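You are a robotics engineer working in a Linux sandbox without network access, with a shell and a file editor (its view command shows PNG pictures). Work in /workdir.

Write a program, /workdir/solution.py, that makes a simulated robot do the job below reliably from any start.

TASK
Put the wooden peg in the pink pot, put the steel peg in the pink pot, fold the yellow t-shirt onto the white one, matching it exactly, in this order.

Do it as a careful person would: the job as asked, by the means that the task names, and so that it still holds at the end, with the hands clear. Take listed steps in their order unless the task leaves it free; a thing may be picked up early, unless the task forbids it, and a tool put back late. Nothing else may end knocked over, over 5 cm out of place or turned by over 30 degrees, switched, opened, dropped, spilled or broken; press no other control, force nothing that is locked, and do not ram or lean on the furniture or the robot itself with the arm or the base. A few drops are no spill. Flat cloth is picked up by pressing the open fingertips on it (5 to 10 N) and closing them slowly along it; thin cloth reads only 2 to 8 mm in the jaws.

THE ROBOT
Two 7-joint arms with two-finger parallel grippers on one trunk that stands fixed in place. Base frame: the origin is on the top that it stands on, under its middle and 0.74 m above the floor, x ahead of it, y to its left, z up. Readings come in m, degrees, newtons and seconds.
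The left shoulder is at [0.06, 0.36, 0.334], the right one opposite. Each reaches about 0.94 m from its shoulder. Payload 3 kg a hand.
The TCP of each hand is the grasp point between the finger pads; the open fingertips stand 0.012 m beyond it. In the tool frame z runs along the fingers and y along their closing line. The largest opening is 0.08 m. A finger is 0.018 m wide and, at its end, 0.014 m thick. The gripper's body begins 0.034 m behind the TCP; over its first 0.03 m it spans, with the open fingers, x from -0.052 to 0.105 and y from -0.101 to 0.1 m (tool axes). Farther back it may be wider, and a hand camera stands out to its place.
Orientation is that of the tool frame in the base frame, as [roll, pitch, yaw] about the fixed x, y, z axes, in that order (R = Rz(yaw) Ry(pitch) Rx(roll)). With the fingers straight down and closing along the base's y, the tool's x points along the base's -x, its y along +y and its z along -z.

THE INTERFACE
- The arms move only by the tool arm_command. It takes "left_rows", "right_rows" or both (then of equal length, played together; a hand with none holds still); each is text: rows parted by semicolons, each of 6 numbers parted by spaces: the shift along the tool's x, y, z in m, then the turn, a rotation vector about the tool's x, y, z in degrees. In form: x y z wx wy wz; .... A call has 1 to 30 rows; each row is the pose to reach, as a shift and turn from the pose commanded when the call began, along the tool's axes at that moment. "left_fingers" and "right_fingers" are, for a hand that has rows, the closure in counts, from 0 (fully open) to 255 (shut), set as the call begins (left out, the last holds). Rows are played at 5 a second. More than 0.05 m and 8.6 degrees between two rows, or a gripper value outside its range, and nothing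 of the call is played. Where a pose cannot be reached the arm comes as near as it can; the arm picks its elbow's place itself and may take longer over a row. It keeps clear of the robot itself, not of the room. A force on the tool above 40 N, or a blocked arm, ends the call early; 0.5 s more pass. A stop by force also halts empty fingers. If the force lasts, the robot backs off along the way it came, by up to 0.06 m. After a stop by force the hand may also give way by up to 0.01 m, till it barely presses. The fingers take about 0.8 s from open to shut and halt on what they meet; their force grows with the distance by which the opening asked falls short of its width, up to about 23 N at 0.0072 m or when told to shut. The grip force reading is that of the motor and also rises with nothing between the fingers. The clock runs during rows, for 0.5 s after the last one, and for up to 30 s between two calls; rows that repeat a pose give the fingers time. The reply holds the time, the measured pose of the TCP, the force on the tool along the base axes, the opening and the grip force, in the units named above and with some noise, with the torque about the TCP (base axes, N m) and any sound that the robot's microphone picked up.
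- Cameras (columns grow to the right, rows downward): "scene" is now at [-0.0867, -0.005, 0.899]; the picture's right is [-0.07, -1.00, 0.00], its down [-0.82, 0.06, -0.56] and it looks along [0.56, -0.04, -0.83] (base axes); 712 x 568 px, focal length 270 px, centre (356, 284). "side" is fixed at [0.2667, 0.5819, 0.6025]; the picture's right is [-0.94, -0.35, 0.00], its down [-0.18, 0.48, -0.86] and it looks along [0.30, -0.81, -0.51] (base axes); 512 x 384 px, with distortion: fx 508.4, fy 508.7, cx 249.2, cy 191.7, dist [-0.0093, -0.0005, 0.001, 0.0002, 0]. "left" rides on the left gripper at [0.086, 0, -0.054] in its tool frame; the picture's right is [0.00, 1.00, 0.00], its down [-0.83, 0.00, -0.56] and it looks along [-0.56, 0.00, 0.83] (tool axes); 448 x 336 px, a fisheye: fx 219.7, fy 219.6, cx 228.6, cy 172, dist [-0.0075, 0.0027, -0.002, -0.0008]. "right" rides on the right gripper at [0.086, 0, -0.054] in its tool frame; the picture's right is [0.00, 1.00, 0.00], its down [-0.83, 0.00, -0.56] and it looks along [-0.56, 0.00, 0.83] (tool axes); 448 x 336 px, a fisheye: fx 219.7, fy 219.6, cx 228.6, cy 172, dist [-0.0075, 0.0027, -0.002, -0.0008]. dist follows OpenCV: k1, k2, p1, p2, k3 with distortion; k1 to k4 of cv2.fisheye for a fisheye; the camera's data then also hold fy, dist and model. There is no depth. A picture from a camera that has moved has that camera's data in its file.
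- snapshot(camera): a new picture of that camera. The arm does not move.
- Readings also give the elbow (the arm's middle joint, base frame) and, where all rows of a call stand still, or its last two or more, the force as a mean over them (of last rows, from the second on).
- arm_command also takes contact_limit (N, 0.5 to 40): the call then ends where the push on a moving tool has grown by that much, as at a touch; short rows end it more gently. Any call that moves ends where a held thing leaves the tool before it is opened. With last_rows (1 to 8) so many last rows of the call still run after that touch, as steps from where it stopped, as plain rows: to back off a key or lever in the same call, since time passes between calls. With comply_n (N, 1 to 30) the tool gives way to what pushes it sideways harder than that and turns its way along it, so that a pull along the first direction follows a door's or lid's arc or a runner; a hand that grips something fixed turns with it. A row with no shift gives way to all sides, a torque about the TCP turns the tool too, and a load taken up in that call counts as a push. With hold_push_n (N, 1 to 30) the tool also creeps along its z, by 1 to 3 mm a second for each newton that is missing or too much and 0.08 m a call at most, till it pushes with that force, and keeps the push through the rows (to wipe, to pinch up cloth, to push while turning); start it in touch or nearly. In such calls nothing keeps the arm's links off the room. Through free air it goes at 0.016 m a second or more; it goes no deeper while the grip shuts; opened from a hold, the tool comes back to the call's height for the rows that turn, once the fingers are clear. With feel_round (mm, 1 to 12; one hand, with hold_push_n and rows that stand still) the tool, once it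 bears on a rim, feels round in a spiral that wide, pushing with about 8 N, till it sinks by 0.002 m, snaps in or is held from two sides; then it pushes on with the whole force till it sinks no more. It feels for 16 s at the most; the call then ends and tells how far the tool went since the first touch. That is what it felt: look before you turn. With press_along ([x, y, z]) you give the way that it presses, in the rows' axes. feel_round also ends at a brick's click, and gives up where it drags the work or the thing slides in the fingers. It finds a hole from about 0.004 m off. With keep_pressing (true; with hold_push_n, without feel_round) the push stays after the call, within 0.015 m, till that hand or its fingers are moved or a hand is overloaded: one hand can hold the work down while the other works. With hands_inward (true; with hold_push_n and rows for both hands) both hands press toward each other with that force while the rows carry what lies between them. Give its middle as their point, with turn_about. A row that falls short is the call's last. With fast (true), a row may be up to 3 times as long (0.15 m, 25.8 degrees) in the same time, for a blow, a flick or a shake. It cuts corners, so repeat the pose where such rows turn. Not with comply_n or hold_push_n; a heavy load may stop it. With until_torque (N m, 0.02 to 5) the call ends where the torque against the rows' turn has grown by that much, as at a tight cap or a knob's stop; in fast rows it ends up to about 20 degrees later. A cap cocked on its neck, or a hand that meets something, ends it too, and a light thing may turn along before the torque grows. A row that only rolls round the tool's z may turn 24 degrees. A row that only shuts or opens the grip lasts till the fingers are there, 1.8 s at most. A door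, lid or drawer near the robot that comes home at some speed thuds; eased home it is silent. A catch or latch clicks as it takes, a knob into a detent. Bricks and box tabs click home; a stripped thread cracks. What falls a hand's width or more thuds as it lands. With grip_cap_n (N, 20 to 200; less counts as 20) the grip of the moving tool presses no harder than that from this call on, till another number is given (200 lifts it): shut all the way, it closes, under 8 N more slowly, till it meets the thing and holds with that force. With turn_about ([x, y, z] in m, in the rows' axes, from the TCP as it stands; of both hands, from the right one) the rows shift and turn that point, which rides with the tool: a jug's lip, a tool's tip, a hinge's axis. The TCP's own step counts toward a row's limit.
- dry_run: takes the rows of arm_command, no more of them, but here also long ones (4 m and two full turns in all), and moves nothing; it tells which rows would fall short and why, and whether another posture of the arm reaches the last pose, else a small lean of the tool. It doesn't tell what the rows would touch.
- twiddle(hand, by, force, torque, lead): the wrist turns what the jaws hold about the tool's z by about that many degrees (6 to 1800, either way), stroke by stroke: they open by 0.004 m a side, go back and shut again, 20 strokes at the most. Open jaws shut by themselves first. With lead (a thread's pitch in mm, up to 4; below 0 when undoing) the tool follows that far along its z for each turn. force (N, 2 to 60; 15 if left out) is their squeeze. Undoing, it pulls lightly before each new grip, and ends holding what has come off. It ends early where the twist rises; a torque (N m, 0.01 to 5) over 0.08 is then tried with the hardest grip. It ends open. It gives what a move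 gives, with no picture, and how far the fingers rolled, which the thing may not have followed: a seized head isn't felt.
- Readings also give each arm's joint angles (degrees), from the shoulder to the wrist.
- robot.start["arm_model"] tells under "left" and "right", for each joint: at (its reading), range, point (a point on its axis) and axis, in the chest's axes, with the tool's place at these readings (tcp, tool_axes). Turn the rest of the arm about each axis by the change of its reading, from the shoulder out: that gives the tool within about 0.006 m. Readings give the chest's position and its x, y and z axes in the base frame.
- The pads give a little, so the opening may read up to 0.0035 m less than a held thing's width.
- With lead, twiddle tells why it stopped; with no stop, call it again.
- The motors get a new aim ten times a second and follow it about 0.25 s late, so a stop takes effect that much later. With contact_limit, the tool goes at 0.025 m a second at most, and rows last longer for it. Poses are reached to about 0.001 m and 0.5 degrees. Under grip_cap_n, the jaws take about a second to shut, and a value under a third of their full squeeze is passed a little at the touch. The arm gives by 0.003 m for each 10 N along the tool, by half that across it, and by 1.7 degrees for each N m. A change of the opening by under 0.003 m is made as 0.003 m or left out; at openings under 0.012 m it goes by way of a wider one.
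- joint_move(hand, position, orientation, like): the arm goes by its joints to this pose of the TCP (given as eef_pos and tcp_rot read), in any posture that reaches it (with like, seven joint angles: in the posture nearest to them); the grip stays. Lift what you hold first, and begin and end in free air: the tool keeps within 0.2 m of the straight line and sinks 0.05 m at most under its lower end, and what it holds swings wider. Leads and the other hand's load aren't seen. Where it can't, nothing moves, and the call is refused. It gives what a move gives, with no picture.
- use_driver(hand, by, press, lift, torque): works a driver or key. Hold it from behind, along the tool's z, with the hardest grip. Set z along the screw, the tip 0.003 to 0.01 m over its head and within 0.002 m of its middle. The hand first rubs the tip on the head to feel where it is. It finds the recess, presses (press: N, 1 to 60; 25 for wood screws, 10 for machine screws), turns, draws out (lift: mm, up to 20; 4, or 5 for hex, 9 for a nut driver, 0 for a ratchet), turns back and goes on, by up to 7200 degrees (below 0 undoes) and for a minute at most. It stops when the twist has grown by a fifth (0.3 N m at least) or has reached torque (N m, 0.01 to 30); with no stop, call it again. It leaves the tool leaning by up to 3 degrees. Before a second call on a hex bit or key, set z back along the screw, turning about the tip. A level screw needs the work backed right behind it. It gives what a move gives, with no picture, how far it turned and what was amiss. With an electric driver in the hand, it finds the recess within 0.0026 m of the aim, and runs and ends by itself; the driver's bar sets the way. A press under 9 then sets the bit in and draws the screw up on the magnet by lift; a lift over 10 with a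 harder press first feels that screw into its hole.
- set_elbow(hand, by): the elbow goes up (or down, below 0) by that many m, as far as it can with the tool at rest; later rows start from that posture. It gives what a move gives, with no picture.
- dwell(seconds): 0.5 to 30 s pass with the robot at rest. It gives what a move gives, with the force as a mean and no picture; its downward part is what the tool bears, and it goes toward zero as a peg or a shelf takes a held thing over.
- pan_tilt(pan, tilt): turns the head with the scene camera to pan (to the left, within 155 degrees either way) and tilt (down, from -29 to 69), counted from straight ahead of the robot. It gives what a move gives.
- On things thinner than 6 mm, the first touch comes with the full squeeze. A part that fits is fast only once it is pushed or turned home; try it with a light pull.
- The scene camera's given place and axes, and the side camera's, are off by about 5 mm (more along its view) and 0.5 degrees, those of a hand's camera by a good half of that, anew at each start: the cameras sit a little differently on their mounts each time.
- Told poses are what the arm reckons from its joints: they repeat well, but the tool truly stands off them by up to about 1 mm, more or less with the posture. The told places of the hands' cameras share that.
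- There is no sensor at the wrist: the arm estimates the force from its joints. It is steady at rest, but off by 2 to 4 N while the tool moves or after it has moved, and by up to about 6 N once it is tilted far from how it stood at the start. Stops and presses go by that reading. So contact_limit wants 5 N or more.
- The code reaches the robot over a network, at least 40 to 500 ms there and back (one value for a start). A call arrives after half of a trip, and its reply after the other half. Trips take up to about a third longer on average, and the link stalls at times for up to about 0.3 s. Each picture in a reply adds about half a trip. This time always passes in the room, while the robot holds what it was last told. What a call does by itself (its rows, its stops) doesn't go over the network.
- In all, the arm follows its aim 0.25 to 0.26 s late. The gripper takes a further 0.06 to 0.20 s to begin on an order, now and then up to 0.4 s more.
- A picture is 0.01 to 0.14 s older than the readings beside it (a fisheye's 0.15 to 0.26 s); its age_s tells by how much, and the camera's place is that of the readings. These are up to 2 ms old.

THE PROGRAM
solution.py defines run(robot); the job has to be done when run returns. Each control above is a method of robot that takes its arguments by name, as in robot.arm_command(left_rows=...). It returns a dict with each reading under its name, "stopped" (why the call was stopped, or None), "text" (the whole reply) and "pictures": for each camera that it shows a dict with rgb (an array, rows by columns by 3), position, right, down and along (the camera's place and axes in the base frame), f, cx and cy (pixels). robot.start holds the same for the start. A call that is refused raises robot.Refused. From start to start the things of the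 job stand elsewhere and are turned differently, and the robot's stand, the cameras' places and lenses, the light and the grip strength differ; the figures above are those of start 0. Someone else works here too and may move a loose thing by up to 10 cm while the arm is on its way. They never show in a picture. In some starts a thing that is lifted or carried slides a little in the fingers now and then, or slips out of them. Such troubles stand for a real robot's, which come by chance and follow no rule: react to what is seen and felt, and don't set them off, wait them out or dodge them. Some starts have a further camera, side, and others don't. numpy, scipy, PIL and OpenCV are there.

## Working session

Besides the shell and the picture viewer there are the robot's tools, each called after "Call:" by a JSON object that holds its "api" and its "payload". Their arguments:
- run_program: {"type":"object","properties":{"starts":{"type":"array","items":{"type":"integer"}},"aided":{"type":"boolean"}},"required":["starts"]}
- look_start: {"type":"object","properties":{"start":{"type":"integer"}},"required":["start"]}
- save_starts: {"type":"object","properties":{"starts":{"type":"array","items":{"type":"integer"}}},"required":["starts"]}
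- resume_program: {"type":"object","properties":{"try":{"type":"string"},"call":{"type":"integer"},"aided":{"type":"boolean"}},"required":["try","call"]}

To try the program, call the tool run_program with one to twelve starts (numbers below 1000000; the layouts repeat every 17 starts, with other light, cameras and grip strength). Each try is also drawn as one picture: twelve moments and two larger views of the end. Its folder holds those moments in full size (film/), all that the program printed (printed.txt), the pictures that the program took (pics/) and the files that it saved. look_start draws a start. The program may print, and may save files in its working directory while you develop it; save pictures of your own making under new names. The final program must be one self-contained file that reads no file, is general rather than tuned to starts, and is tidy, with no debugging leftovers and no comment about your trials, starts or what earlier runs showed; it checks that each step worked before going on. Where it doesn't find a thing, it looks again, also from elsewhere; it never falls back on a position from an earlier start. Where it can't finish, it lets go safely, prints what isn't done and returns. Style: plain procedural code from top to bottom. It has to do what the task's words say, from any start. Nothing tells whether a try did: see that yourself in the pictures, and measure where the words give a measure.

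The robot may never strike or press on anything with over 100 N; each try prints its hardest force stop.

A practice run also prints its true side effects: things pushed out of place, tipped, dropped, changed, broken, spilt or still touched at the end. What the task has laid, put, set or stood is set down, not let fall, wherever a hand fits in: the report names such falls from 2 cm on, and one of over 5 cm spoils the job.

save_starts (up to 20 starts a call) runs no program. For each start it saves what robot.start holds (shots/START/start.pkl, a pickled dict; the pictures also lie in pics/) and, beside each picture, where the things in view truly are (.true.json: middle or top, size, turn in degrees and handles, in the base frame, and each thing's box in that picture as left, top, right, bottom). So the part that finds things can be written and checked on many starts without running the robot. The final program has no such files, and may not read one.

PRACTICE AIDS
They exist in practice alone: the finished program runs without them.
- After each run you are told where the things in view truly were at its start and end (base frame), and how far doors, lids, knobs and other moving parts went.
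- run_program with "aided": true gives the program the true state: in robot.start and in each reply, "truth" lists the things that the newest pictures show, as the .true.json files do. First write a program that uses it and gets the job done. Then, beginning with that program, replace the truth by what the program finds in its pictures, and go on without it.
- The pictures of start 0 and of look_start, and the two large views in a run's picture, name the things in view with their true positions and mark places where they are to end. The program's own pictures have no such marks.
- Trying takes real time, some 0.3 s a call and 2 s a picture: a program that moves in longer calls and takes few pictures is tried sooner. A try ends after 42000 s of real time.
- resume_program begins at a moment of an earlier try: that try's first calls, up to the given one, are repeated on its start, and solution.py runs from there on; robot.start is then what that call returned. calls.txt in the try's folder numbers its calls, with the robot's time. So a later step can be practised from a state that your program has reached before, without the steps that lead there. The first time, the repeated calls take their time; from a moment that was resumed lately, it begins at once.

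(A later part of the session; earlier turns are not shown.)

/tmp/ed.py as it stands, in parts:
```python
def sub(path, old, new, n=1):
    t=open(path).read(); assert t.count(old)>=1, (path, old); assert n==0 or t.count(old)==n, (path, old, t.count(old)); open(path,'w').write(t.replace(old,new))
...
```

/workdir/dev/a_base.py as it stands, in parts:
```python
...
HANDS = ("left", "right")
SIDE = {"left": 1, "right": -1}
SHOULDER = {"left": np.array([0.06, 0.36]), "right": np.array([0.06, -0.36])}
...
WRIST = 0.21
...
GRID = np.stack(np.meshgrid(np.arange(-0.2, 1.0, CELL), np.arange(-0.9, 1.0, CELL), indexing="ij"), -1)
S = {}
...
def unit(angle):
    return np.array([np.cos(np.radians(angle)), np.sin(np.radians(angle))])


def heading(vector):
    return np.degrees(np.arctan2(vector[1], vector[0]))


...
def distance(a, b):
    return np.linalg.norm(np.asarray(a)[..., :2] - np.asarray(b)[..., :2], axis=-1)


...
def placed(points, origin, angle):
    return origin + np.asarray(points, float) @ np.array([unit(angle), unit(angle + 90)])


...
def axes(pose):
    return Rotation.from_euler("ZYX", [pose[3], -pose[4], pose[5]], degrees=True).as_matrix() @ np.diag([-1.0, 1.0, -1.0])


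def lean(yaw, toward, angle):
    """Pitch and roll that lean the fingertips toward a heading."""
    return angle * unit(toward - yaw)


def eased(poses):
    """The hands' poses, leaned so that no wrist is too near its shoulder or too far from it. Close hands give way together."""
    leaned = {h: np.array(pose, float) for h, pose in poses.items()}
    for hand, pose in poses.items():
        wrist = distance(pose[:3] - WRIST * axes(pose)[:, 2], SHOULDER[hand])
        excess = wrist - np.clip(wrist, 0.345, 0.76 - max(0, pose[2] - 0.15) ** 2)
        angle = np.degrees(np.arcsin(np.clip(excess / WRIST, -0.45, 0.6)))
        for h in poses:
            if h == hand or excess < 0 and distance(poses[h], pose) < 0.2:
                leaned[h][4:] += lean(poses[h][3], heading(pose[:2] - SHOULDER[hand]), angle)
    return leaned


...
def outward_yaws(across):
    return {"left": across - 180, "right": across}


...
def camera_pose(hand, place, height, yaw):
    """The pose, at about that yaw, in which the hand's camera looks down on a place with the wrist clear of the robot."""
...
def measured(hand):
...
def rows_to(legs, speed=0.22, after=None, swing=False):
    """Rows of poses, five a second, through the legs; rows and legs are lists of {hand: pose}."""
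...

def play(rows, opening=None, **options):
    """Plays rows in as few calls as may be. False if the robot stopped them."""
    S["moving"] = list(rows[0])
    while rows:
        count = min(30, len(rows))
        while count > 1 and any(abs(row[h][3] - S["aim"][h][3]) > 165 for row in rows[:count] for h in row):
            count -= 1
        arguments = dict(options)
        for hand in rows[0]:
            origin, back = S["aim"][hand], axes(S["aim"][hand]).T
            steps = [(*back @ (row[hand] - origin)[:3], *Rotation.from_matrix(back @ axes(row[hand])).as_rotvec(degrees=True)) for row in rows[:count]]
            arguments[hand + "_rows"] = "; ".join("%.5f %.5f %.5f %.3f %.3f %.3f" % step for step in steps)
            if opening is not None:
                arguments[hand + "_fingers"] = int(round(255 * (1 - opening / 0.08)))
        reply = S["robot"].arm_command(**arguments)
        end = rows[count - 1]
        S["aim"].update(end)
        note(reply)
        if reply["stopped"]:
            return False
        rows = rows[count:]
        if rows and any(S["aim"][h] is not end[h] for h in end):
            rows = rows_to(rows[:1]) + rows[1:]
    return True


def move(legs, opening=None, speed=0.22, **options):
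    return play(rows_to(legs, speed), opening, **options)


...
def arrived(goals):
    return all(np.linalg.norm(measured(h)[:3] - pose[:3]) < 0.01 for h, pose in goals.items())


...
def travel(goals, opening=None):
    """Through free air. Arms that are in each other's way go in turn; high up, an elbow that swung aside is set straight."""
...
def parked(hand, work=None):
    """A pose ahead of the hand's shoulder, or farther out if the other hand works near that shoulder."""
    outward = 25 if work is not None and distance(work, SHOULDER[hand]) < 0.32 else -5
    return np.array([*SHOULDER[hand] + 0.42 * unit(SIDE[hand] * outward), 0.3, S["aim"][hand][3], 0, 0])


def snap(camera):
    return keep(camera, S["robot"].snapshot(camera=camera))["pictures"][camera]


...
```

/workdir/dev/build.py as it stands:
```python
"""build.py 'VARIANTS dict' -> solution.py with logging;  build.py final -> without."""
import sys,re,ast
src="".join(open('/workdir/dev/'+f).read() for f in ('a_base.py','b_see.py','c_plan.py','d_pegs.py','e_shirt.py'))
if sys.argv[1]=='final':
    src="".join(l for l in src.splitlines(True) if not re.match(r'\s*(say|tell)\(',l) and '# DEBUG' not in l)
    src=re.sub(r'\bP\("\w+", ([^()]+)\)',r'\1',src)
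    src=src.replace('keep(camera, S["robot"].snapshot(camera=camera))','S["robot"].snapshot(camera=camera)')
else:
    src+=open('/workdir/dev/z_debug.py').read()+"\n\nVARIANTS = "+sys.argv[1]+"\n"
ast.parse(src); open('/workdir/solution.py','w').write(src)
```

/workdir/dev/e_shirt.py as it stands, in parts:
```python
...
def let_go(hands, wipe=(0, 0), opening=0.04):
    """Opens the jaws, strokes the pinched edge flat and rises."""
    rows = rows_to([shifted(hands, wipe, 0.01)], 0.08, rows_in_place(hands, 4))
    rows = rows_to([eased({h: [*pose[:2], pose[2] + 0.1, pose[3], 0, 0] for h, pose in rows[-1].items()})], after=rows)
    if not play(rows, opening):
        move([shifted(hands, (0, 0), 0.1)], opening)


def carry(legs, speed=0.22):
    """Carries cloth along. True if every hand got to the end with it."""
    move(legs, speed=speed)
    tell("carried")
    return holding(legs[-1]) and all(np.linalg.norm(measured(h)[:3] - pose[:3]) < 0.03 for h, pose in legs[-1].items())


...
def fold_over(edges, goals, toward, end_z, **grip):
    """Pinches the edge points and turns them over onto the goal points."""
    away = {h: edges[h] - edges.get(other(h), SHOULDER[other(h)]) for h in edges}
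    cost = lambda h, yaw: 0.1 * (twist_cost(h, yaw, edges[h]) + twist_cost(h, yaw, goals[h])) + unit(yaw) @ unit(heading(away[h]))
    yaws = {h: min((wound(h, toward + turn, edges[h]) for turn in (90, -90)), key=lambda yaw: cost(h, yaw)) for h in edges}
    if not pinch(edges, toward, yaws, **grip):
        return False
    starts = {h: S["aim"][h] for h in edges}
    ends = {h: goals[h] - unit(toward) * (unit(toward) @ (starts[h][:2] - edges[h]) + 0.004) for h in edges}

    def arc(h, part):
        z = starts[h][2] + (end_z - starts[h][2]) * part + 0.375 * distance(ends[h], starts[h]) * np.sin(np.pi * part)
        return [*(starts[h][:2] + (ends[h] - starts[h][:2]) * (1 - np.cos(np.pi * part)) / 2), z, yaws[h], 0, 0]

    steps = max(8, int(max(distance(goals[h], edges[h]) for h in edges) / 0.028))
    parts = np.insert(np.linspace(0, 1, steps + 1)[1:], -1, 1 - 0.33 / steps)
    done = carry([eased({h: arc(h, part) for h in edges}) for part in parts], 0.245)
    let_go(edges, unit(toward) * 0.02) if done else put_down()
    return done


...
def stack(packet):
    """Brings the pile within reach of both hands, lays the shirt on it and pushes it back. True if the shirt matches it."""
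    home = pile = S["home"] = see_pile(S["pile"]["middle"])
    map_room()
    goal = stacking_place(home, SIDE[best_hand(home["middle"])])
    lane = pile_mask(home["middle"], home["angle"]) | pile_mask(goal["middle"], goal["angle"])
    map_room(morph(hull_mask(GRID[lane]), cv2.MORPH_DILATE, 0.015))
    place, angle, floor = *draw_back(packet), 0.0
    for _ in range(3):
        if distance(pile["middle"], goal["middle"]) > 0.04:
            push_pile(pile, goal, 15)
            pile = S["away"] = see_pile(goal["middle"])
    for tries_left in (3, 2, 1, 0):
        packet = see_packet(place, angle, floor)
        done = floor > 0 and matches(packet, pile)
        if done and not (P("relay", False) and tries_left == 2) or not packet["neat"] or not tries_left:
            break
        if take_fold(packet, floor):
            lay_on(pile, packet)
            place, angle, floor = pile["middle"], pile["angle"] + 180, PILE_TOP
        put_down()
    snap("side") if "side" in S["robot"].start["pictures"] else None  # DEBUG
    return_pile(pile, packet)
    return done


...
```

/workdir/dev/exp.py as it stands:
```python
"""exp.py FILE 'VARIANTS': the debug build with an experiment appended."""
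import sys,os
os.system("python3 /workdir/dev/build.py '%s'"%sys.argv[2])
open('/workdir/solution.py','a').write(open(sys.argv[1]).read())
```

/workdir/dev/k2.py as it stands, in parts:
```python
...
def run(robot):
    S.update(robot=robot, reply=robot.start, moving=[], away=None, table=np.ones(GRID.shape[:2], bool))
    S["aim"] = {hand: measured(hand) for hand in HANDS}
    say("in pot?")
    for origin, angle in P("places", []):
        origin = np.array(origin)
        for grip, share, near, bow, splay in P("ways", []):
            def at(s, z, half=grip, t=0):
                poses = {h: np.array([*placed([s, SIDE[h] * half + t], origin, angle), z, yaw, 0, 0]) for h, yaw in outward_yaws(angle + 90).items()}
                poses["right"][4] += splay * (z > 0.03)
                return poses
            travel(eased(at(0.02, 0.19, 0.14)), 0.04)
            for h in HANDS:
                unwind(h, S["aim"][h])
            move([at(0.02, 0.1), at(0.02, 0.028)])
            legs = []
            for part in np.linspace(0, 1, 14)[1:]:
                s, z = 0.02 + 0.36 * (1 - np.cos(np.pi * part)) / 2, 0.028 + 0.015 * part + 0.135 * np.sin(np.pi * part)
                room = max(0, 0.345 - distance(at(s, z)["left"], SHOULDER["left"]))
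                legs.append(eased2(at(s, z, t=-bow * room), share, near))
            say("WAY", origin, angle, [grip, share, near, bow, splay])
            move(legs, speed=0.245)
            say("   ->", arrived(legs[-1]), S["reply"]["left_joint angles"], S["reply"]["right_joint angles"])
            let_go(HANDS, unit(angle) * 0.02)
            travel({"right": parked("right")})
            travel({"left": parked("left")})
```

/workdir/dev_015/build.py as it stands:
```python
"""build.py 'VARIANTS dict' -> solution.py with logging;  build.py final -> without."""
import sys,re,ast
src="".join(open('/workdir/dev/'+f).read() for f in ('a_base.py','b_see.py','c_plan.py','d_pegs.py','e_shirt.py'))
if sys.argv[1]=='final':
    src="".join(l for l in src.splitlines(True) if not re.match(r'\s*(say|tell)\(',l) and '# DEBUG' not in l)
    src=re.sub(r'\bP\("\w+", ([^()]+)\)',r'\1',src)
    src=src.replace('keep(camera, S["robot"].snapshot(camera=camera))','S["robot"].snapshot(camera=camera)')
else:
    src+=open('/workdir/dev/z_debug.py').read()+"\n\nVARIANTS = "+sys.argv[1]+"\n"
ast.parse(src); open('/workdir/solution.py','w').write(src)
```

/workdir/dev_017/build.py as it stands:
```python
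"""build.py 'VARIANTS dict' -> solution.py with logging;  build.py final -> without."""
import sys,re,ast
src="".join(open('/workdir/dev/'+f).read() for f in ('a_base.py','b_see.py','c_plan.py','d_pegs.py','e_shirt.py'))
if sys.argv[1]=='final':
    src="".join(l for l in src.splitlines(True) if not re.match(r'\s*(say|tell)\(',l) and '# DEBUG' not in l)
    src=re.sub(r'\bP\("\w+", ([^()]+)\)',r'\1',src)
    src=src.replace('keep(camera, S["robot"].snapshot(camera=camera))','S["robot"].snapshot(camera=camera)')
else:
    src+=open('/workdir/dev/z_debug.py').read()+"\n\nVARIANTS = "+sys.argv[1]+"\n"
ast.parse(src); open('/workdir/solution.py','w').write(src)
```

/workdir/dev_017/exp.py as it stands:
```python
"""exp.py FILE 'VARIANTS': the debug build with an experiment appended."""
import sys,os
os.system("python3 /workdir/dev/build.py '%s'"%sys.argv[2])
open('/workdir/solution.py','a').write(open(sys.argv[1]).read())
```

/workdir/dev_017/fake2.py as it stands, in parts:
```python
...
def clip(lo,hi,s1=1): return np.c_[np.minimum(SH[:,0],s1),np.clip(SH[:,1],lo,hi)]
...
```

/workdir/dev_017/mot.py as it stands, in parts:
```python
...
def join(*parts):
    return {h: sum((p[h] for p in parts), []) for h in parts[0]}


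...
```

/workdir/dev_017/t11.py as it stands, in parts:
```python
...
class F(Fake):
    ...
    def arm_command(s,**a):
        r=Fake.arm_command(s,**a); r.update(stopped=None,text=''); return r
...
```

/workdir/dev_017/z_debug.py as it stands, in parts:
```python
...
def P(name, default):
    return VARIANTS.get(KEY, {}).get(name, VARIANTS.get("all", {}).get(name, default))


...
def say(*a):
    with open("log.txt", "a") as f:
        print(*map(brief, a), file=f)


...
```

```bash
cd /workdir; cat dev/k1.py | head -60; grep -n -i "dry" runs/016_start2/log.txt runs/016_start2/printed.txt | head -10 | cut -c1-700; grep -n dry runs/016_start2/calls.txt | head -3 | cut -c1-300
```

```text
def like_of(hand, pose, swivel=0):
    wrist = pose[:3] - WRIST * axes(pose)[:, 2] * 1.0
    h = heading(wrist[:2] - SHOULDER[hand])
    r = distance(wrist, SHOULDER[hand])
    return [-SIDE[hand] * h - swivel, np.interp(r, [0.3, 0.8], [-10, 65]), swivel, np.interp(r, [0.3, 0.8], [160, 50]), 0, np.interp(r, [0.3, 0.8], [30, 65]), SIDE[hand] * (pose[3] - h)]


def jump(hand, pose, swivel=0):
    pose = np.array(pose, float)
    t = S["reply"]["time_s"]
    try:
        reply = S["robot"].joint_move(hand=hand, position=[float(v) for v in pose[:3]], orientation=[float(v) for v in Rotation.from_matrix(axes(pose)).as_euler("xyz", degrees=True)], like=[float(v) for v in like_of(hand, pose, swivel)])
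    except S["robot"].Refused as e:
        say("refused", hand, pose, str(e)[:200])
        return
    S["aim"][hand] = pose
    S["moving"] = [hand]
    note(reply)
    say("jump", hand, pose, "dt %.1f" % (reply["time_s"] - t), "like", like_of(hand, pose, swivel), "got", reply[hand + "_joint angles"], remarks(reply) if S.setdefault("c", []).append(1) or len(S["c"]) < 3 else "")


def dry(rows):
    a = {}
    for hand in rows[0]:
        origin, back = S["aim"][hand], axes(S["aim"][hand]).T
        a[hand + "_rows"] = "; ".join("%.5f %.5f %.5f %.3f %.3f %.3f" % (*back @ (row[hand] - origin)[:3], *Rotation.from_matrix(back @ axes(row[hand])).as_rotvec(degrees=True)) for row in rows)
    return S["robot"].dry_run(**a)["text"][:330].replace("\n", " / ")


def joints():
    say("    q", *[S["reply"][h + "_joint angles"] for h in HANDS])


def run(robot):
    S.update(robot=robot, reply=robot.start, moving=[], away=None, table=np.ones(GRID.shape[:2], bool))
    S["aim"] = {hand: measured(hand) for hand in HANDS}
    mode = P("mode", 0)
    if mode == 0:
        # drift through looks and pairs
        for k in range(3):
            look("left", np.array([0.45, 0.1]), 0.57, -90) if k == 0 else travel({"left": camera_pose("left", np.array([0.42, 0.05]), 0.5, -90), "right": parked("right")})
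            joints()
            travel({"left": [0.42, 0.25, 0.13, -140, 0, 0], "right": [0.2, 0.05, 0.13, 35, 0, 0]}); joints()
            travel({"left": camera_pose("left", np.array([0.42, 0.05]), 0.5, -90), "right": parked("right")}); joints()
            travel({"left": [0.62, -0.03, 0.13, -140, 0, 0], "right": [0.33, -0.17, 0.13, 35, 0, 0]}); joints()
            travel({"left": camera_pose("left", np.array([0.42, 0.05]), 0.5, -90), "right": parked("right")}); joints()
            travel(pair(np.array([0.27, -0.07]), 125, 0.068, 0.13)); joints()
            travel(pair(np.array([0.5, 0.15]), 125, 0.068, 0.15)); joints()
    else:
        for middle, a in P("places", []):
            middle = np.array(middle)
            for swivel in P("swivels", [0]):
                for h in HANDS:
                    jump(h, pair(middle, a + 90, 0.15, 0.14)[h], swivel)
                move([pair(middle, a + 90, 0.09, 0.14)]); joints()
                say("  narrow", middle, a, swivel, dry([pair(middle, a + 90, w, 0.14) for w in np.arange(0.086, 0.04, -0.004)]))
                move([pair(middle, a + 90, 0.15, 0.14)])
                travel({"left": parked("left")})
4:4 6.4 s dry_run
10:10 15.3 s dry_run
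16:16 26.7 s dry_run
```

```bash
cd /workdir; cat > dev/k3.py <<'EOF'


def eased2(poses, share, near):
    leaned = {h: np.array(pose, float) for h, pose in poses.items()}
    for hand, pose in poses.items():
        wrist = distance(pose[:3] - WRIST * axes(pose)[:, 2], SHOULDER[hand])
        excess = wrist - np.clip(wrist, near, 0.76 - max(0, pose[2] - 0.15) ** 2)
        angle = np.degrees(np.arcsin(np.clip(excess / WRIST, -0.45, 0.6)))
        for h in poses:
            if h == hand or excess < 0 and distance(poses[h], pose) < 0.2:
                leaned[h][4:] += lean(poses[h][3], heading(pose[:2] - SHOULDER[hand]), angle * (1 if h == hand else share))
    return leaned


def dry(rows):
    a = {}
    for hand in rows[0]:
        origin, back = S["aim"][hand], axes(S["aim"][hand]).T
        a[hand + "_rows"] = "; ".join("%.5f %.5f %.5f %.3f %.3f %.3f" % (*back @ (row[hand] - origin)[:3], *Rotation.from_matrix(back @ axes(row[hand])).as_rotvec(degrees=True)) for row in rows)
    r = S["robot"].dry_run(**a)
    if not S.get("shown"):
        S["shown"] = True
        say("KEYS", str({k: v for k, v in r.items() if k not in ("pictures", "truth")})[:1500])
    return r["text"][:300].replace("\n", " / ")


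def run(robot):
    S.update(robot=robot, reply=robot.start, moving=[], away=None, table=np.ones(GRID.shape[:2], bool))
    S["aim"] = {hand: measured(hand) for hand in HANDS}
    for origin, angle in P("places", []):
        origin = np.array(origin)
        def at(s, z, half=0.071):
            return {h: np.array([*placed([s, SIDE[h] * half], origin, angle), z, yaw, 0, 0]) for h, yaw in outward_yaws(angle + 90).items()}
        def legs_of(share, near):
            parts = np.insert(np.linspace(0, 1, 15)[1:], -1, 1 - 0.33 / 14)
            return [eased2(at(0.02 + 0.37 * (1 - np.cos(np.pi * p)) / 2, 0.016 + 0.016 * p + 0.139 * np.sin(np.pi * p)), share, near) for p in parts]
        for k, way in enumerate(P("ways", [])):
            travel(eased(at(0.004, 0.184, 0.14)), 0.04)
            move([at(0.004, 0.1), at(0.004, 0.03), at(0.02, 0.028)])
            say("PLACE", origin, angle, S["reply"]["left_joint angles"], S["reply"]["right_joint angles"])
            if k == 0:
                for share, near in [(1, 0.345), (1, 0.32), (1, 0.3), (1, 0.28), (1, 0.25), (0, 0.345), (0, 0.3), (2, 0.345), (2, 0.3)]:
                    say("  DRY", share, near, dry(rows_to(legs_of(share, near), 0.245)))
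            legs = legs_of(*way)
            say("WAY", way, dry(rows_to(legs, 0.245)))
            move(legs, speed=0.245)
            say("   ->", arrived(legs[-1]), S["reply"]["left_joint angles"], S["reply"]["right_joint angles"])
            let_go(HANDS, unit(angle) * 0.02)
            travel({"left": camera_pose("left", origin + unit(angle) * 0.21, 0.5, -90), "right": parked("right", origin + unit(angle) * 0.21)})
EOF
python3 dev/exp.py dev/k3.py '{"all":{"ways":[(1,0.3),(1,0.345)]},15:{"places":[((0.21,-0.019),44)]},32:{"places":[((0.229,-0.044),55)]},49:{"places":[((0.22,-0.03),50)]},66:{"places":[((0.2,-0.01),40)]},83:{"places":[((0.2,-0.03),47)]},100:{"places":[((0.23,-0.01),47)]}}'
```

```text
(no output)
```

Call:
{"api": "run_program", "payload": {"starts": [15,32,49,66,83,100], "aided": true}}

```text
start 15: the program ran to its end; ended at 48 s after 24 calls; force stops 0; side effects: none; picture: runs/020_start15/film.png
truly, at the start (base frame, m): wooden peg middle [0.219, -0.171, 0.008], turned 38.0 degrees; pink pot middle [0.083, -0.096, 0.025], turned 38.0 degrees; steel peg middle [0.151, -0.259, 0.008], turned 45.0 degrees; yellow t-shirt middle [0.338, 0.102, 0.032], its own corners (two of the hem, then the upper outer ends) [[0.397, 0.049, 0.001], [0.34, 0.094, 0.001], [0.372, 0.206, 0.001], [0.322, 0.009, 0.001]], the middle of its top edge [0.294, 0.177, 0.005], 20% lying open; folded white t-shirt middle [0.636, 0.349, 0.031], turned 46.0 degrees; folded blue t-shirt middle [0.634, 0.346, 0.01], turned 44.0 degrees
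truly, at the end (base frame, m): wooden peg middle [0.219, -0.171, 0.008], turned 38.0 degrees; pink pot middle [0.083, -0.096, 0.025], turned 38.0 degrees; steel peg middle [0.151, -0.259, 0.008], turned 45.0 degrees; yellow t-shirt middle [0.338, 0.102, 0.032], its own corners (two of the hem, then the upper outer ends) [[0.397, 0.049, 0.001], [0.34, 0.094, 0.001], [0.372, 0.206, 0.001], [0.322, 0.009, 0.001]], the middle of its top edge [0.294, 0.177, 0.005], 20% lying open

start 32: the program ran to its end; ended at 51 s after 24 calls; force stops 0; side effects: none; picture: runs/020_start32/film.png
truly, at the start (base frame, m): wooden peg middle [0.219, -0.171, 0.008], turned 38.0 degrees; pink pot middle [0.083, -0.096, 0.025], turned 38.0 degrees; steel peg middle [0.151, -0.259, 0.008], turned 45.0 degrees; yellow t-shirt middle [0.338, 0.102, 0.032], its own corners (two of the hem, then the upper outer ends) [[0.397, 0.049, 0.001], [0.34, 0.094, 0.001], [0.372, 0.206, 0.001], [0.322, 0.009, 0.001]], the middle of its top edge [0.294, 0.177, 0.005], 20% lying open; folded white t-shirt middle [0.636, 0.349, 0.031], turned 46.0 degrees; folded blue t-shirt middle [0.634, 0.346, 0.01], turned 44.0 degrees
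truly, at the end (base frame, m): wooden peg middle [0.219, -0.171, 0.008], turned 38.0 degrees; pink pot middle [0.083, -0.096, 0.025], turned 38.0 degrees; steel peg middle [0.151, -0.259, 0.008], turned 45.0 degrees; yellow t-shirt middle [0.338, 0.102, 0.032], its own corners (two of the hem, then the upper outer ends) [[0.397, 0.049, 0.001], [0.34, 0.094, 0.001], [0.372, 0.206, 0.001], [0.322, 0.009, 0.001]], the middle of its top edge [0.294, 0.177, 0.005], 20% lying open

start 49: the program ran to its end; ended at 42 s after 23 calls; force stops 0; side effects: none; picture: runs/020_start49/film.png
truly, at the start (base frame, m): wooden peg middle [0.219, -0.171, 0.008], turned 38.0 degrees; pink pot middle [0.083, -0.096, 0.025], turned 38.0 degrees; steel peg middle [0.151, -0.259, 0.008], turned 45.0 degrees; yellow t-shirt middle [0.338, 0.102, 0.032], its own corners (two of the hem, then the upper outer ends) [[0.397, 0.049, 0.001], [0.34, 0.094, 0.001], [0.372, 0.206, 0.001], [0.322, 0.009, 0.001]], the middle of its top edge [0.294, 0.177, 0.005], 20% lying open; folded white t-shirt middle [0.636, 0.349, 0.031], turned 46.0 degrees; folded blue t-shirt middle [0.634, 0.346, 0.01], turned 44.0 degrees
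truly, at the end (base frame, m): wooden peg middle [0.219, -0.171, 0.008], turned 38.0 degrees; pink pot middle [0.083, -0.096, 0.025], turned 38.0 degrees; steel peg middle [0.151, -0.259, 0.008], turned 45.0 degrees; yellow t-shirt middle [0.338, 0.102, 0.032], its own corners (two of the hem, then the upper outer ends) [[0.397, 0.049, 0.001], [0.34, 0.094, 0.001], [0.372, 0.206, 0.001], [0.322, 0.009, 0.001]], the middle of its top edge [0.294, 0.177, 0.005], 20% lying open

start 66: the program ran to its end; ended at 44 s after 23 calls; force stops 0; side effects: none; picture: runs/020_start66/film.png
truly, at the start (base frame, m): wooden peg middle [0.219, -0.171, 0.008], turned 38.0 degrees; pink pot middle [0.083, -0.096, 0.025], turned 38.0 degrees; steel peg middle [0.151, -0.259, 0.008], turned 45.0 degrees; yellow t-shirt middle [0.338, 0.102, 0.032], its own corners (two of the hem, then the upper outer ends) [[0.397, 0.049, 0.001], [0.34, 0.094, 0.001], [0.372, 0.206, 0.001], [0.322, 0.009, 0.001]], the middle of its top edge [0.294, 0.177, 0.005], 20% lying open; folded white t-shirt middle [0.636, 0.349, 0.031], turned 46.0 degrees; folded blue t-shirt middle [0.634, 0.346, 0.01], turned 44.0 degrees
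truly, at the end (base frame, m): wooden peg middle [0.219, -0.171, 0.008], turned 38.0 degrees; pink pot middle [0.083, -0.096, 0.025], turned 38.0 degrees; steel peg middle [0.151, -0.259, 0.008], turned 45.0 degrees; yellow t-shirt middle [0.338, 0.102, 0.032], its own corners (two of the hem, then the upper outer ends) [[0.397, 0.049, 0.001], [0.34, 0.094, 0.001], [0.372, 0.206, 0.001], [0.322, 0.009, 0.001]], the middle of its top edge [0.294, 0.177, 0.005], 20% lying open

start 83: the program ran to its end; ended at 45 s after 25 calls; force stops 0; side effects: none; picture: runs/020_start83/film.png
truly, at the start (base frame, m): wooden peg middle [0.219, -0.171, 0.008], turned 38.0 degrees; pink pot middle [0.083, -0.096, 0.025], turned 38.0 degrees; steel peg middle [0.151, -0.259, 0.008], turned 45.0 degrees; yellow t-shirt middle [0.338, 0.102, 0.032], its own corners (two of the hem, then the upper outer ends) [[0.397, 0.049, 0.001], [0.34, 0.094, 0.001], [0.372, 0.206, 0.001], [0.322, 0.009, 0.001]], the middle of its top edge [0.294, 0.177, 0.005], 20% lying open; folded white t-shirt middle [0.636, 0.349, 0.031], turned 46.0 degrees
truly, at the end (base frame, m): wooden peg middle [0.219, -0.171, 0.008], turned 38.0 degrees; pink pot middle [0.083, -0.096, 0.025], turned 38.0 degrees; steel peg middle [0.151, -0.259, 0.008], turned 45.0 degrees; yellow t-shirt middle [0.338, 0.102, 0.032], its own corners (two of the hem, then the upper outer ends) [[0.397, 0.049, 0.001], [0.34, 0.094, 0.001], [0.372, 0.206, 0.001], [0.322, 0.009, 0.001]], the middle of its top edge [0.294, 0.177, 0.005], 20% lying open

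start 100: the program ran to its end; ended at 50 s after 24 calls; force stops 0; side effects: none; picture: runs/020_start100/film.png
truly, at the start (base frame, m): wooden peg middle [0.219, -0.171, 0.008], turned 38.0 degrees; pink pot middle [0.083, -0.096, 0.025], turned 38.0 degrees; steel peg middle [0.151, -0.259, 0.008], turned 45.0 degrees; yellow t-shirt middle [0.338, 0.102, 0.032], its own corners (two of the hem, then the upper outer ends) [[0.397, 0.049, 0.001], [0.34, 0.094, 0.001], [0.372, 0.206, 0.001], [0.322, 0.009, 0.001]], the middle of its top edge [0.294, 0.177, 0.005], 20% lying open
truly, at the end (base frame, m): wooden peg middle [0.219, -0.171, 0.008], turned 38.0 degrees; pink pot middle [0.083, -0.096, 0.025], turned 38.0 degrees; steel peg middle [0.151, -0.259, 0.008], turned 45.0 degrees; yellow t-shirt middle [0.338, 0.102, 0.032], its own corners (two of the hem, then the upper outer ends) [[0.397, 0.049, 0.001], [0.34, 0.094, 0.001], [0.372, 0.206, 0.001], [0.322, 0.009, 0.001]], the middle of its top edge [0.294, 0.177, 0.005], 20% lying open
```

```bash
cd /workdir; grep -h KEYS runs/020_start15/log.txt | cut -c1-1200; for k in 15 32 49 66 83 100; do echo == $k; grep -E "PLACE|DRY|WAY|->|resync left" runs/020_start$k/log.txt | cut -c1-215; done
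```

```text
KEYS {'stopped': None, 'text': 'left hand would fall short: row 4 (row 4: the arm would meet the other arm; short by 0.026 m and 2.0 degrees; another posture of the arm reaches the last pose)', 'left hand would fall short': 'row 4 (row 4: the arm would meet the other arm; short by 0.026 m and 2.0 degrees; another posture of the arm reaches the last pose)'}
== 15
PLACE [0.210 -0.019] 44 [57 16 4 163 -34 2.200 50] [51 17 2.100 158 -9 5 -73]
  DRY 1 0.345 left hand would fall short: row 4 (row 4: the arm would meet the other arm; short by 0.026 m and 2.0 degrees; another posture of the arm reaches the last pose)
  DRY 1 0.320 every row is in reach
  DRY 1 0.300 every row is in reach
  DRY 1 0.280 every row is in reach
  DRY 1 0.250 every row is in reach
  DRY 0 0.345 every row is in reach
  DRY 0 0.300 every row is in reach
  DRY 2 0.345 left hand would fall short: row 3 (row 3: the arm would meet the other arm; short by 0.013 m and 1.0 degrees; another posture of the arm reaches the last pose)
  DRY 2 0.300 every row is in reach
WAY [1 0.300] every row is in reach
   -> True [-70 46 62 148 -82 40 17] [46 57 4 75 -5 48 -82]
PLACE [0.210 -0.019] 44 [69 15 0.600 165 -0.100 0.700 24] [40 18 8 157 -26 6 -59]
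WAY [1 0.345] every row is in reach
   -> True [10 17 -0.600 156 1.500 6 -38] [34 60 21 74 -24 50 -73]
== 32
PLACE [0.229 -0.044] 55 [53 18 10 158 -32 6 59] [48 18 1.500 158 -4 5 -91]
  DRY 1 0.345 left hand would fall short: row 4 (row 4: the arm would meet the other arm; short by 0.026 m and 2.0 degrees; another posture of the arm reaches the last pose)
  DRY 1 0.320 left hand would fall short: row 6 (row 6: the arm would meet the other arm; short by 0.032 m and 2.0 degrees; another posture of the arm reaches the last pose)
  DRY 1 0.300 every row is in reach
  DRY 1 0.280 every row is in reach
  DRY 1 0.250 every row is in reach
  DRY 0 0.345 left hand would fall short: row 4 (row 4: the arm would meet the other arm; short by 0.026 m and 2.0 degrees; another posture of the arm reaches the last pose)
  DRY 0 0.300 every row is in reach
  DRY 2 0.345 left hand would fall short: row 4 (row 4: the arm would meet the other arm; short by 0.026 m and 2.0 degrees; another posture of the arm reaches the last pose)
  DRY 2 0.300 every row is in reach
WAY [1 0.300] every row is in reach
   -> True [7 14 -0.100 164 -0.800 1.400 -27] [50 59 4 72 -4 49 -90]
PLACE [0.229 -0.044] 55 [61 17 5 158 -19 5 49] [41 18 6 157 -17 6 -81]
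WAY [1 0.345] left hand would fall short: row 4 (row 4: the arm would meet the other arm; short by 0.014 m and 1.0 degrees; another posture of the arm reaches the last pose)
   resync left [-0.178 -0.255 0.089 -0.200 0.041 1.760] None [left hand out of reach, approached as far as the arm can: row 4 (row 4: the arm would meet the other arm; short by 0.014 m and 1.0 degrees)]
   -> False [46 -8 18 166 6 24 23] [1.100 8 48 149 -5 26 -91]
   resync left [-0.000 -0.000 -0.091 0.300 2.094 -0.674] None [left hand out of reach, approached as far as the arm can: row 7 (row 7: the arm would meet the other arm; short by 0.024 m and 1.0 degrees)]
== 49
PLACE [0.220 -0.030] 50 [56 16 6 161 -31 3 53] [44 18 5 157 -18 6 -74]
  DRY 1 0.345 left hand would fall short: row 4 (row 4: the arm would meet the other arm; short by 0.026 m and 2.0 degrees; another posture of the arm reaches the last pose)
  DRY 1 0.320 every row is in reach
  DRY 1 0.300 every row is in reach
  DRY 1 0.280 every row is in reach
  DRY 1 0.250 every row is in reach
  DRY 0 0.345 left hand would fall short: row 4 (row 4: the arm would meet the other arm; short by 0.014 m and 1.0 degrees; another posture of the arm reaches the last pose)
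  DRY 0 0.300 every row is in reach
  DRY 2 0.345 every row is in reach
  DRY 2 0.300 every row is in reach
WAY [1 0.300] every row is in reach
   -> True [8 15 -0.400 161 0.100 4 -33] [44 60 11 72 -13 50 -82]
PLACE [0.220 -0.030] 50 [70 16 0.000 162 -0.200 2.300 30] [34 19 12 156 -33 7 -63]
WAY [1 0.345] every row is in reach
   -> True [8 15 0.000 161 2.400 4 -35] [35 62 24 71 -27 52 -76]
== 66
PLACE [0.200 -0.010] 40 [63 15 -0.600 165 -31 -0.100 43] [45 17 6 158 -23 5 -56]
  DRY 1 0.345 every row is in reach
  DRY 1 0.320 every row is in reach
  DRY 1 0.300 every row is in reach
  DRY 1 0.280 every row is in reach
  DRY 1 0.250 every row is in reach
  DRY 0 0.345 every row is in reach
  DRY 0 0.300 every row is in reach
  DRY 2 0.345 every row is in reach
  DRY 2 0.300 every row is in reach
WAY [1 0.300] every row is in reach
   -> True [7 18 1.500 154 -1.900 8 -39] [37 57 14 78 -16 47 -73]
PLACE [0.200 -0.010] 40 [69 14 0.500 167 -0.800 -0.500 21] [35 18 13 157 -37 6 -46]
WAY [1 0.345] every row is in reach
   -> True [15 18 -4 154 9 8 -48] [27 61 30 76 -34 52 -65]
== 83
PLACE [0.200 -0.030] 47 [72 15 0.700 163 0.000 1.400 30] [46 17 4 160 -20 4 -67]
  DRY 1 0.345 left hand would fall short: row 4 (row 4: the arm would meet the other arm; short by 0.026 m and 2.0 degrees; another posture of the arm reaches the last pose)
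  DRY 1 0.320 every row is in reach
  DRY 1 0.300 every row is in reach
  DRY 1 0.280 every row is in reach
  DRY 1 0.250 every row is in reach
  DRY 0 0.345 every row is in reach
  DRY 0 0.300 every row is in reach
  DRY 2 0.345 left hand would fall short: row 3 (row 3: the arm would meet the other arm; short by 0.013 m and 1.0 degrees; another posture of the arm reaches the last pose)
  DRY 2 0.300 every row is in reach
WAY [1 0.300] every row is in reach
   -> True [8 15 0.900 161 -1.500 4 -33] [41 56 13 78 -15 47 -78]
PLACE [0.200 -0.030] 47 [72 15 0.400 163 0.200 1.400 29] [36 18 11 158 -36 6 -56]
WAY [1 0.345] left hand would fall short: row 4 (row 4: the arm would meet the other arm; short by 0.014 m and 1.0 degrees; another posture of the arm reaches the last pose)
   resync left [-0.213 -0.228 0.088 0.000 -7 2.600] None [left hand out of reach, approached as far as the arm can: row 4 (row 4: the arm would meet the other arm; short by 0.014 m and 1.0 degrees)]
   -> False [66 -9 -3 166 -1.100 30 21] [-21 8 71 153 2.200 21 -89]
   resync left [0.0010 0.000 -0.090 0.100 1.569 -0.151] None [left hand out of reach, approached as far as the arm can: row 7 (row 7: the arm would meet the other arm; short by 0.024 m and 0.0 degrees)]
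== 100
PLACE [0.230 -0.010] 47 [57 15 2.900 163 -27 1.700 44] [44 19 6 154 -15 7 -72]
  DRY 1 0.345 left hand would fall short: row 4 (row 4: the arm would meet the other arm; short by 0.027 m and 2.0 degrees; another posture of the arm reaches the last pose)
  DRY 1 0.320 every row is in reach
  DRY 1 0.300 every row is in reach
  DRY 1 0.280 every row is in reach
  DRY 1 0.250 every row is in reach
  DRY 0 0.345 left hand would fall short: row 5 (row 5: the arm would meet the other arm; short by 0.011 m and 1.0 degrees; another posture of the arm reaches the last pose)
  DRY 0 0.300 every row is in reach
  DRY 2 0.345 every row is in reach
  DRY 2 0.300 every row is in reach
WAY [1 0.300] every row is in reach
   -> True [-73 46 62 148 -83 40 18] [44 63 9 65 -11 52 -82]
PLACE [0.230 -0.010] 47 [66 15 -0.200 165 -2.400 0.600 26] [34 20 13 153 -30 9 -61]
WAY [1 0.345] every row is in reach
   -> True [6 17 -0.300 156 0.700 6 -38] [35 66 24 64 -27 55 -75]
```

```bash
cd /workdir; mkdir -p dev_020; cp dev/*.py dev_020/; cat dev/ed.py; python3 - <<'EOF'
exec(open('/workdir/dev/ed.py').read())
sub(A, '''def eased(poses):''', '''def eased(poses, nearest=0.345):''')
sub(A, '''np.clip(wrist, 0.345, 0.76''', '''np.clip(wrist, nearest, 0.76''')
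sub(A, '''def play(rows, opening=None, **options):''', '''def as_arguments(rows):
    """Rows as the robot takes them: text, in the axes of each tool as it stands."""
    arguments = {}
    for hand in rows[0]:
        origin, back = S["aim"][hand], axes(S["aim"][hand]).T
        steps = [(*back @ (row[hand] - origin)[:3], *Rotation.from_matrix(back @ axes(row[hand])).as_rotvec(degrees=True)) for row in rows]
        arguments[hand + "_rows"] = "; ".join("%.5f %.5f %.5f %.3f %.3f %.3f" % step for step in steps)
    return arguments


def in_reach(legs):
    """Whether the arms can follow the legs without meeting each other or their limits."""
    reply = S["robot"].dry_run(**as_arguments(rows_to(legs, 0.245)[:30]))
    say("   dry", reply["text"][:150])
    return "fall short" not in reply["text"]


def play(rows, opening=None, **options):''')
sub(A, '''        arguments = dict(options)
        for hand in rows[0]:
            origin, back = S["aim"][hand], axes(S["aim"][hand]).T
            steps = [(*back @ (row[hand] - origin)[:3], *Rotation.from_matrix(back @ axes(row[hand])).as_rotvec(degrees=True)) for row in rows[:count]]
            arguments[hand + "_rows"] = "; ".join("%.5f %.5f %.5f %.3f %.3f %.3f" % step for step in steps)
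            if opening is not None:
                arguments[hand + "_fingers"] = int(round(255 * (1 - opening / 0.08)))
        reply = S["robot"].arm_command(**arguments)
''', '''        fingers = {hand + "_fingers": int(round(255 * (1 - opening / 0.08))) for hand in rows[0] if opening is not None}
        reply = S["robot"].arm_command(**as_arguments(rows[:count]), **fingers, **options)
''')
sub(E, '''    done = carry([eased({h: arc(h, part) for h in edges}) for part in parts], 0.245)
''', '''    ways = [[eased({h: arc(h, part) for h in edges}, nearest) for part in parts] for nearest in (0.345, 0.3, 0.26)]
    done = carry(next(filter(in_reach, ways), ways[0]), 0.245)
''')
sub(E, '''        if done and not (P("relay", False) and tries_left == 2) or not packet["neat"] or not tries_left:''', '''        if done or not packet["neat"] or not tries_left:''')
EOF
python3 dev/build.py '{}'; cat dev/t11.py | head -60
```

```text
def sub(path, old, new, n=1):
    t=open(path).read(); assert t.count(old)>=1, (path, old); assert n==0 or t.count(old)==n, (path, old, t.count(old)); open(path,'w').write(t.replace(old,new))
A,B,C,D,E=['/workdir/dev/'+f for f in ('a_base.py','b_see.py','c_plan.py','d_pegs.py','e_shirt.py')]
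"""Replays the pictures of an old cloth run through the whole program on a kinematic fake."""
import sys,pickle,glob,json,os; sys.path[:0]=['/workdir','/workdir/dev']
from top import load
from fake import Fake
old,sv,lay=sys.argv[1:4]
fs=[f for f in sorted(glob.glob(f'/workdir/runs/{old}/pics/*_left.png'))[1:] if load(f)['position'][2]>0.3 and load(f)['along'][2]<-0.93]
import cv2,numpy as np
def cam(f):
    c=json.load(open(f[:-4]+'.json')); c['rgb']=cv2.imread(f)[...,::-1].copy(); return c
L=[cam(f) for f in fs]; L=L[1:-4]+L[:1]+L[-4:]
Sc=[cam(f) for f in sorted(glob.glob(f'/workdir/runs/{old}/pics/*_scene.png'))[1:]]
D=[pickle.load(open(f,'rb'))['cam'] for f in sorted(glob.glob(f'/workdir/runs/{sv}/shot*.pkl'))[:2]]
os.chdir('/tmp')
import solution as M
M.say=lambda *a: print(*map(M.brief,a)); M.tell=lambda *a:None; M.keep=lambda c,r:r
q={'left':D[:1]+L,'right':D[1:],'scene':Sc,'side':[None]*9}
class F(Fake):
    def snapshot(s,camera): return {'pictures':{camera:q[camera].pop(0) if len(q[camera])>1 else q[camera][0]}}
    def arm_command(s,**a):
        r=Fake.arm_command(s,**a); r.update(stopped=None,text=''); return r
M.choose_peg_hand=lambda cams:M.S.update(pot=[p for p in map(M.find_pot,cams) if p][0]); M.put_peg=lambda *a:0
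f=F(int(lay)); M.run(f); print(f.t,len(f.log),f.log[:40])
```

```bash
cd /workdir; grep -n "def " dev/fake.py; python3 - <<'EOF'
t=open('/workdir/dev/fake.py').read()
if 'def dry_run' not in t:
    t=t.replace("    def arm_command(", "    def dry_run(s,**a): return {'text':'every row is in reach'}\n    def arm_command(",1)
    open('/workdir/dev/fake.py','w').write(t)
EOF
python3 dev/t11.py 009_start2 010_start104 2 2>&1 | tail -32 | cut -c1-200
```

```text
6:    def __init__(s, start, truths=None):
14:    def arm_command(s,**a):
40:    def snapshot(s,camera):
43:    def dwell(s,seconds): return dict(s.r)
44:    def pan_tilt(s,**a): return dict(s.r)
45:    def joint_move(s,hand,position,orientation,like):
   dry every row is in reach
see: area 0.1095 print 0.0000 None
   side 1 [-0.0038 0.100] [0.347 0.090]
   side -1 [-0.007 0.146] [0.347 0.173]
   dry every row is in reach
see: area 0.0800 print 0.0000 None
   side -1 [-0.007 0.089] [0.347 0.104]
   dry every row is in reach
see: area 0.0396 print 0.0000 None
   packet [0.491 0.129] 28 [0.215 0.188] fill 0.984 True
   fit {middle:[0.542 0.594] angle:4 score:0.137} 4 0.986 0.051
   pile {middle:[0.542 0.594] angle:4 score:0.137} None None
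   stack [0.009 [0.539 0.244] -0.500]
   place [0.230 -0.020] 33 cost 0.0025
   fit {middle:[0.536 0.266] angle:4 score:0.115} 1.997 1.000 0.047
   pile {middle:[0.536 0.266] angle:4 score:0.115} None None
see: area 0.0404 print 0.0000 None
   packet [0.387 0.016] 18 [0.218 0.197] fill 0.939 True
see: area 0.0426 print 0.0020 None
   packet [0.539 0.262] 186 [0.223 0.193] fill 0.994 True
   misfit [0.0020 -0.0020 -0.0030 0.011]
see: area 0.0418 print 0.0016 None
   packet [0.545 0.491] 182 [0.222 0.191] fill 0.986 True
   back {middle:[0.542 0.495] angle:0.500} {middle:[0.542 0.594] angle:4 score:0.137} None None
see: area 0.0418 print 0.0016 None
   packet [0.545 0.491] 182 [0.222 0.191] fill 0.986 True
   back {middle:[0.542 0.495] angle:0.500} {middle:[0.542 0.594] angle:4 score:0.137} None None
see: area 0.0418 print 0.0016 None
   packet [0.545 0.491] 182 [0.222 0.191] fill 0.986 True
   back {middle:[0.542 0.495] angle:0.500} {middle:[0.542 0.594] angle:4 score:0.137} None None
Not done: push the pile back to its place
238.39999999999998 0 []
```

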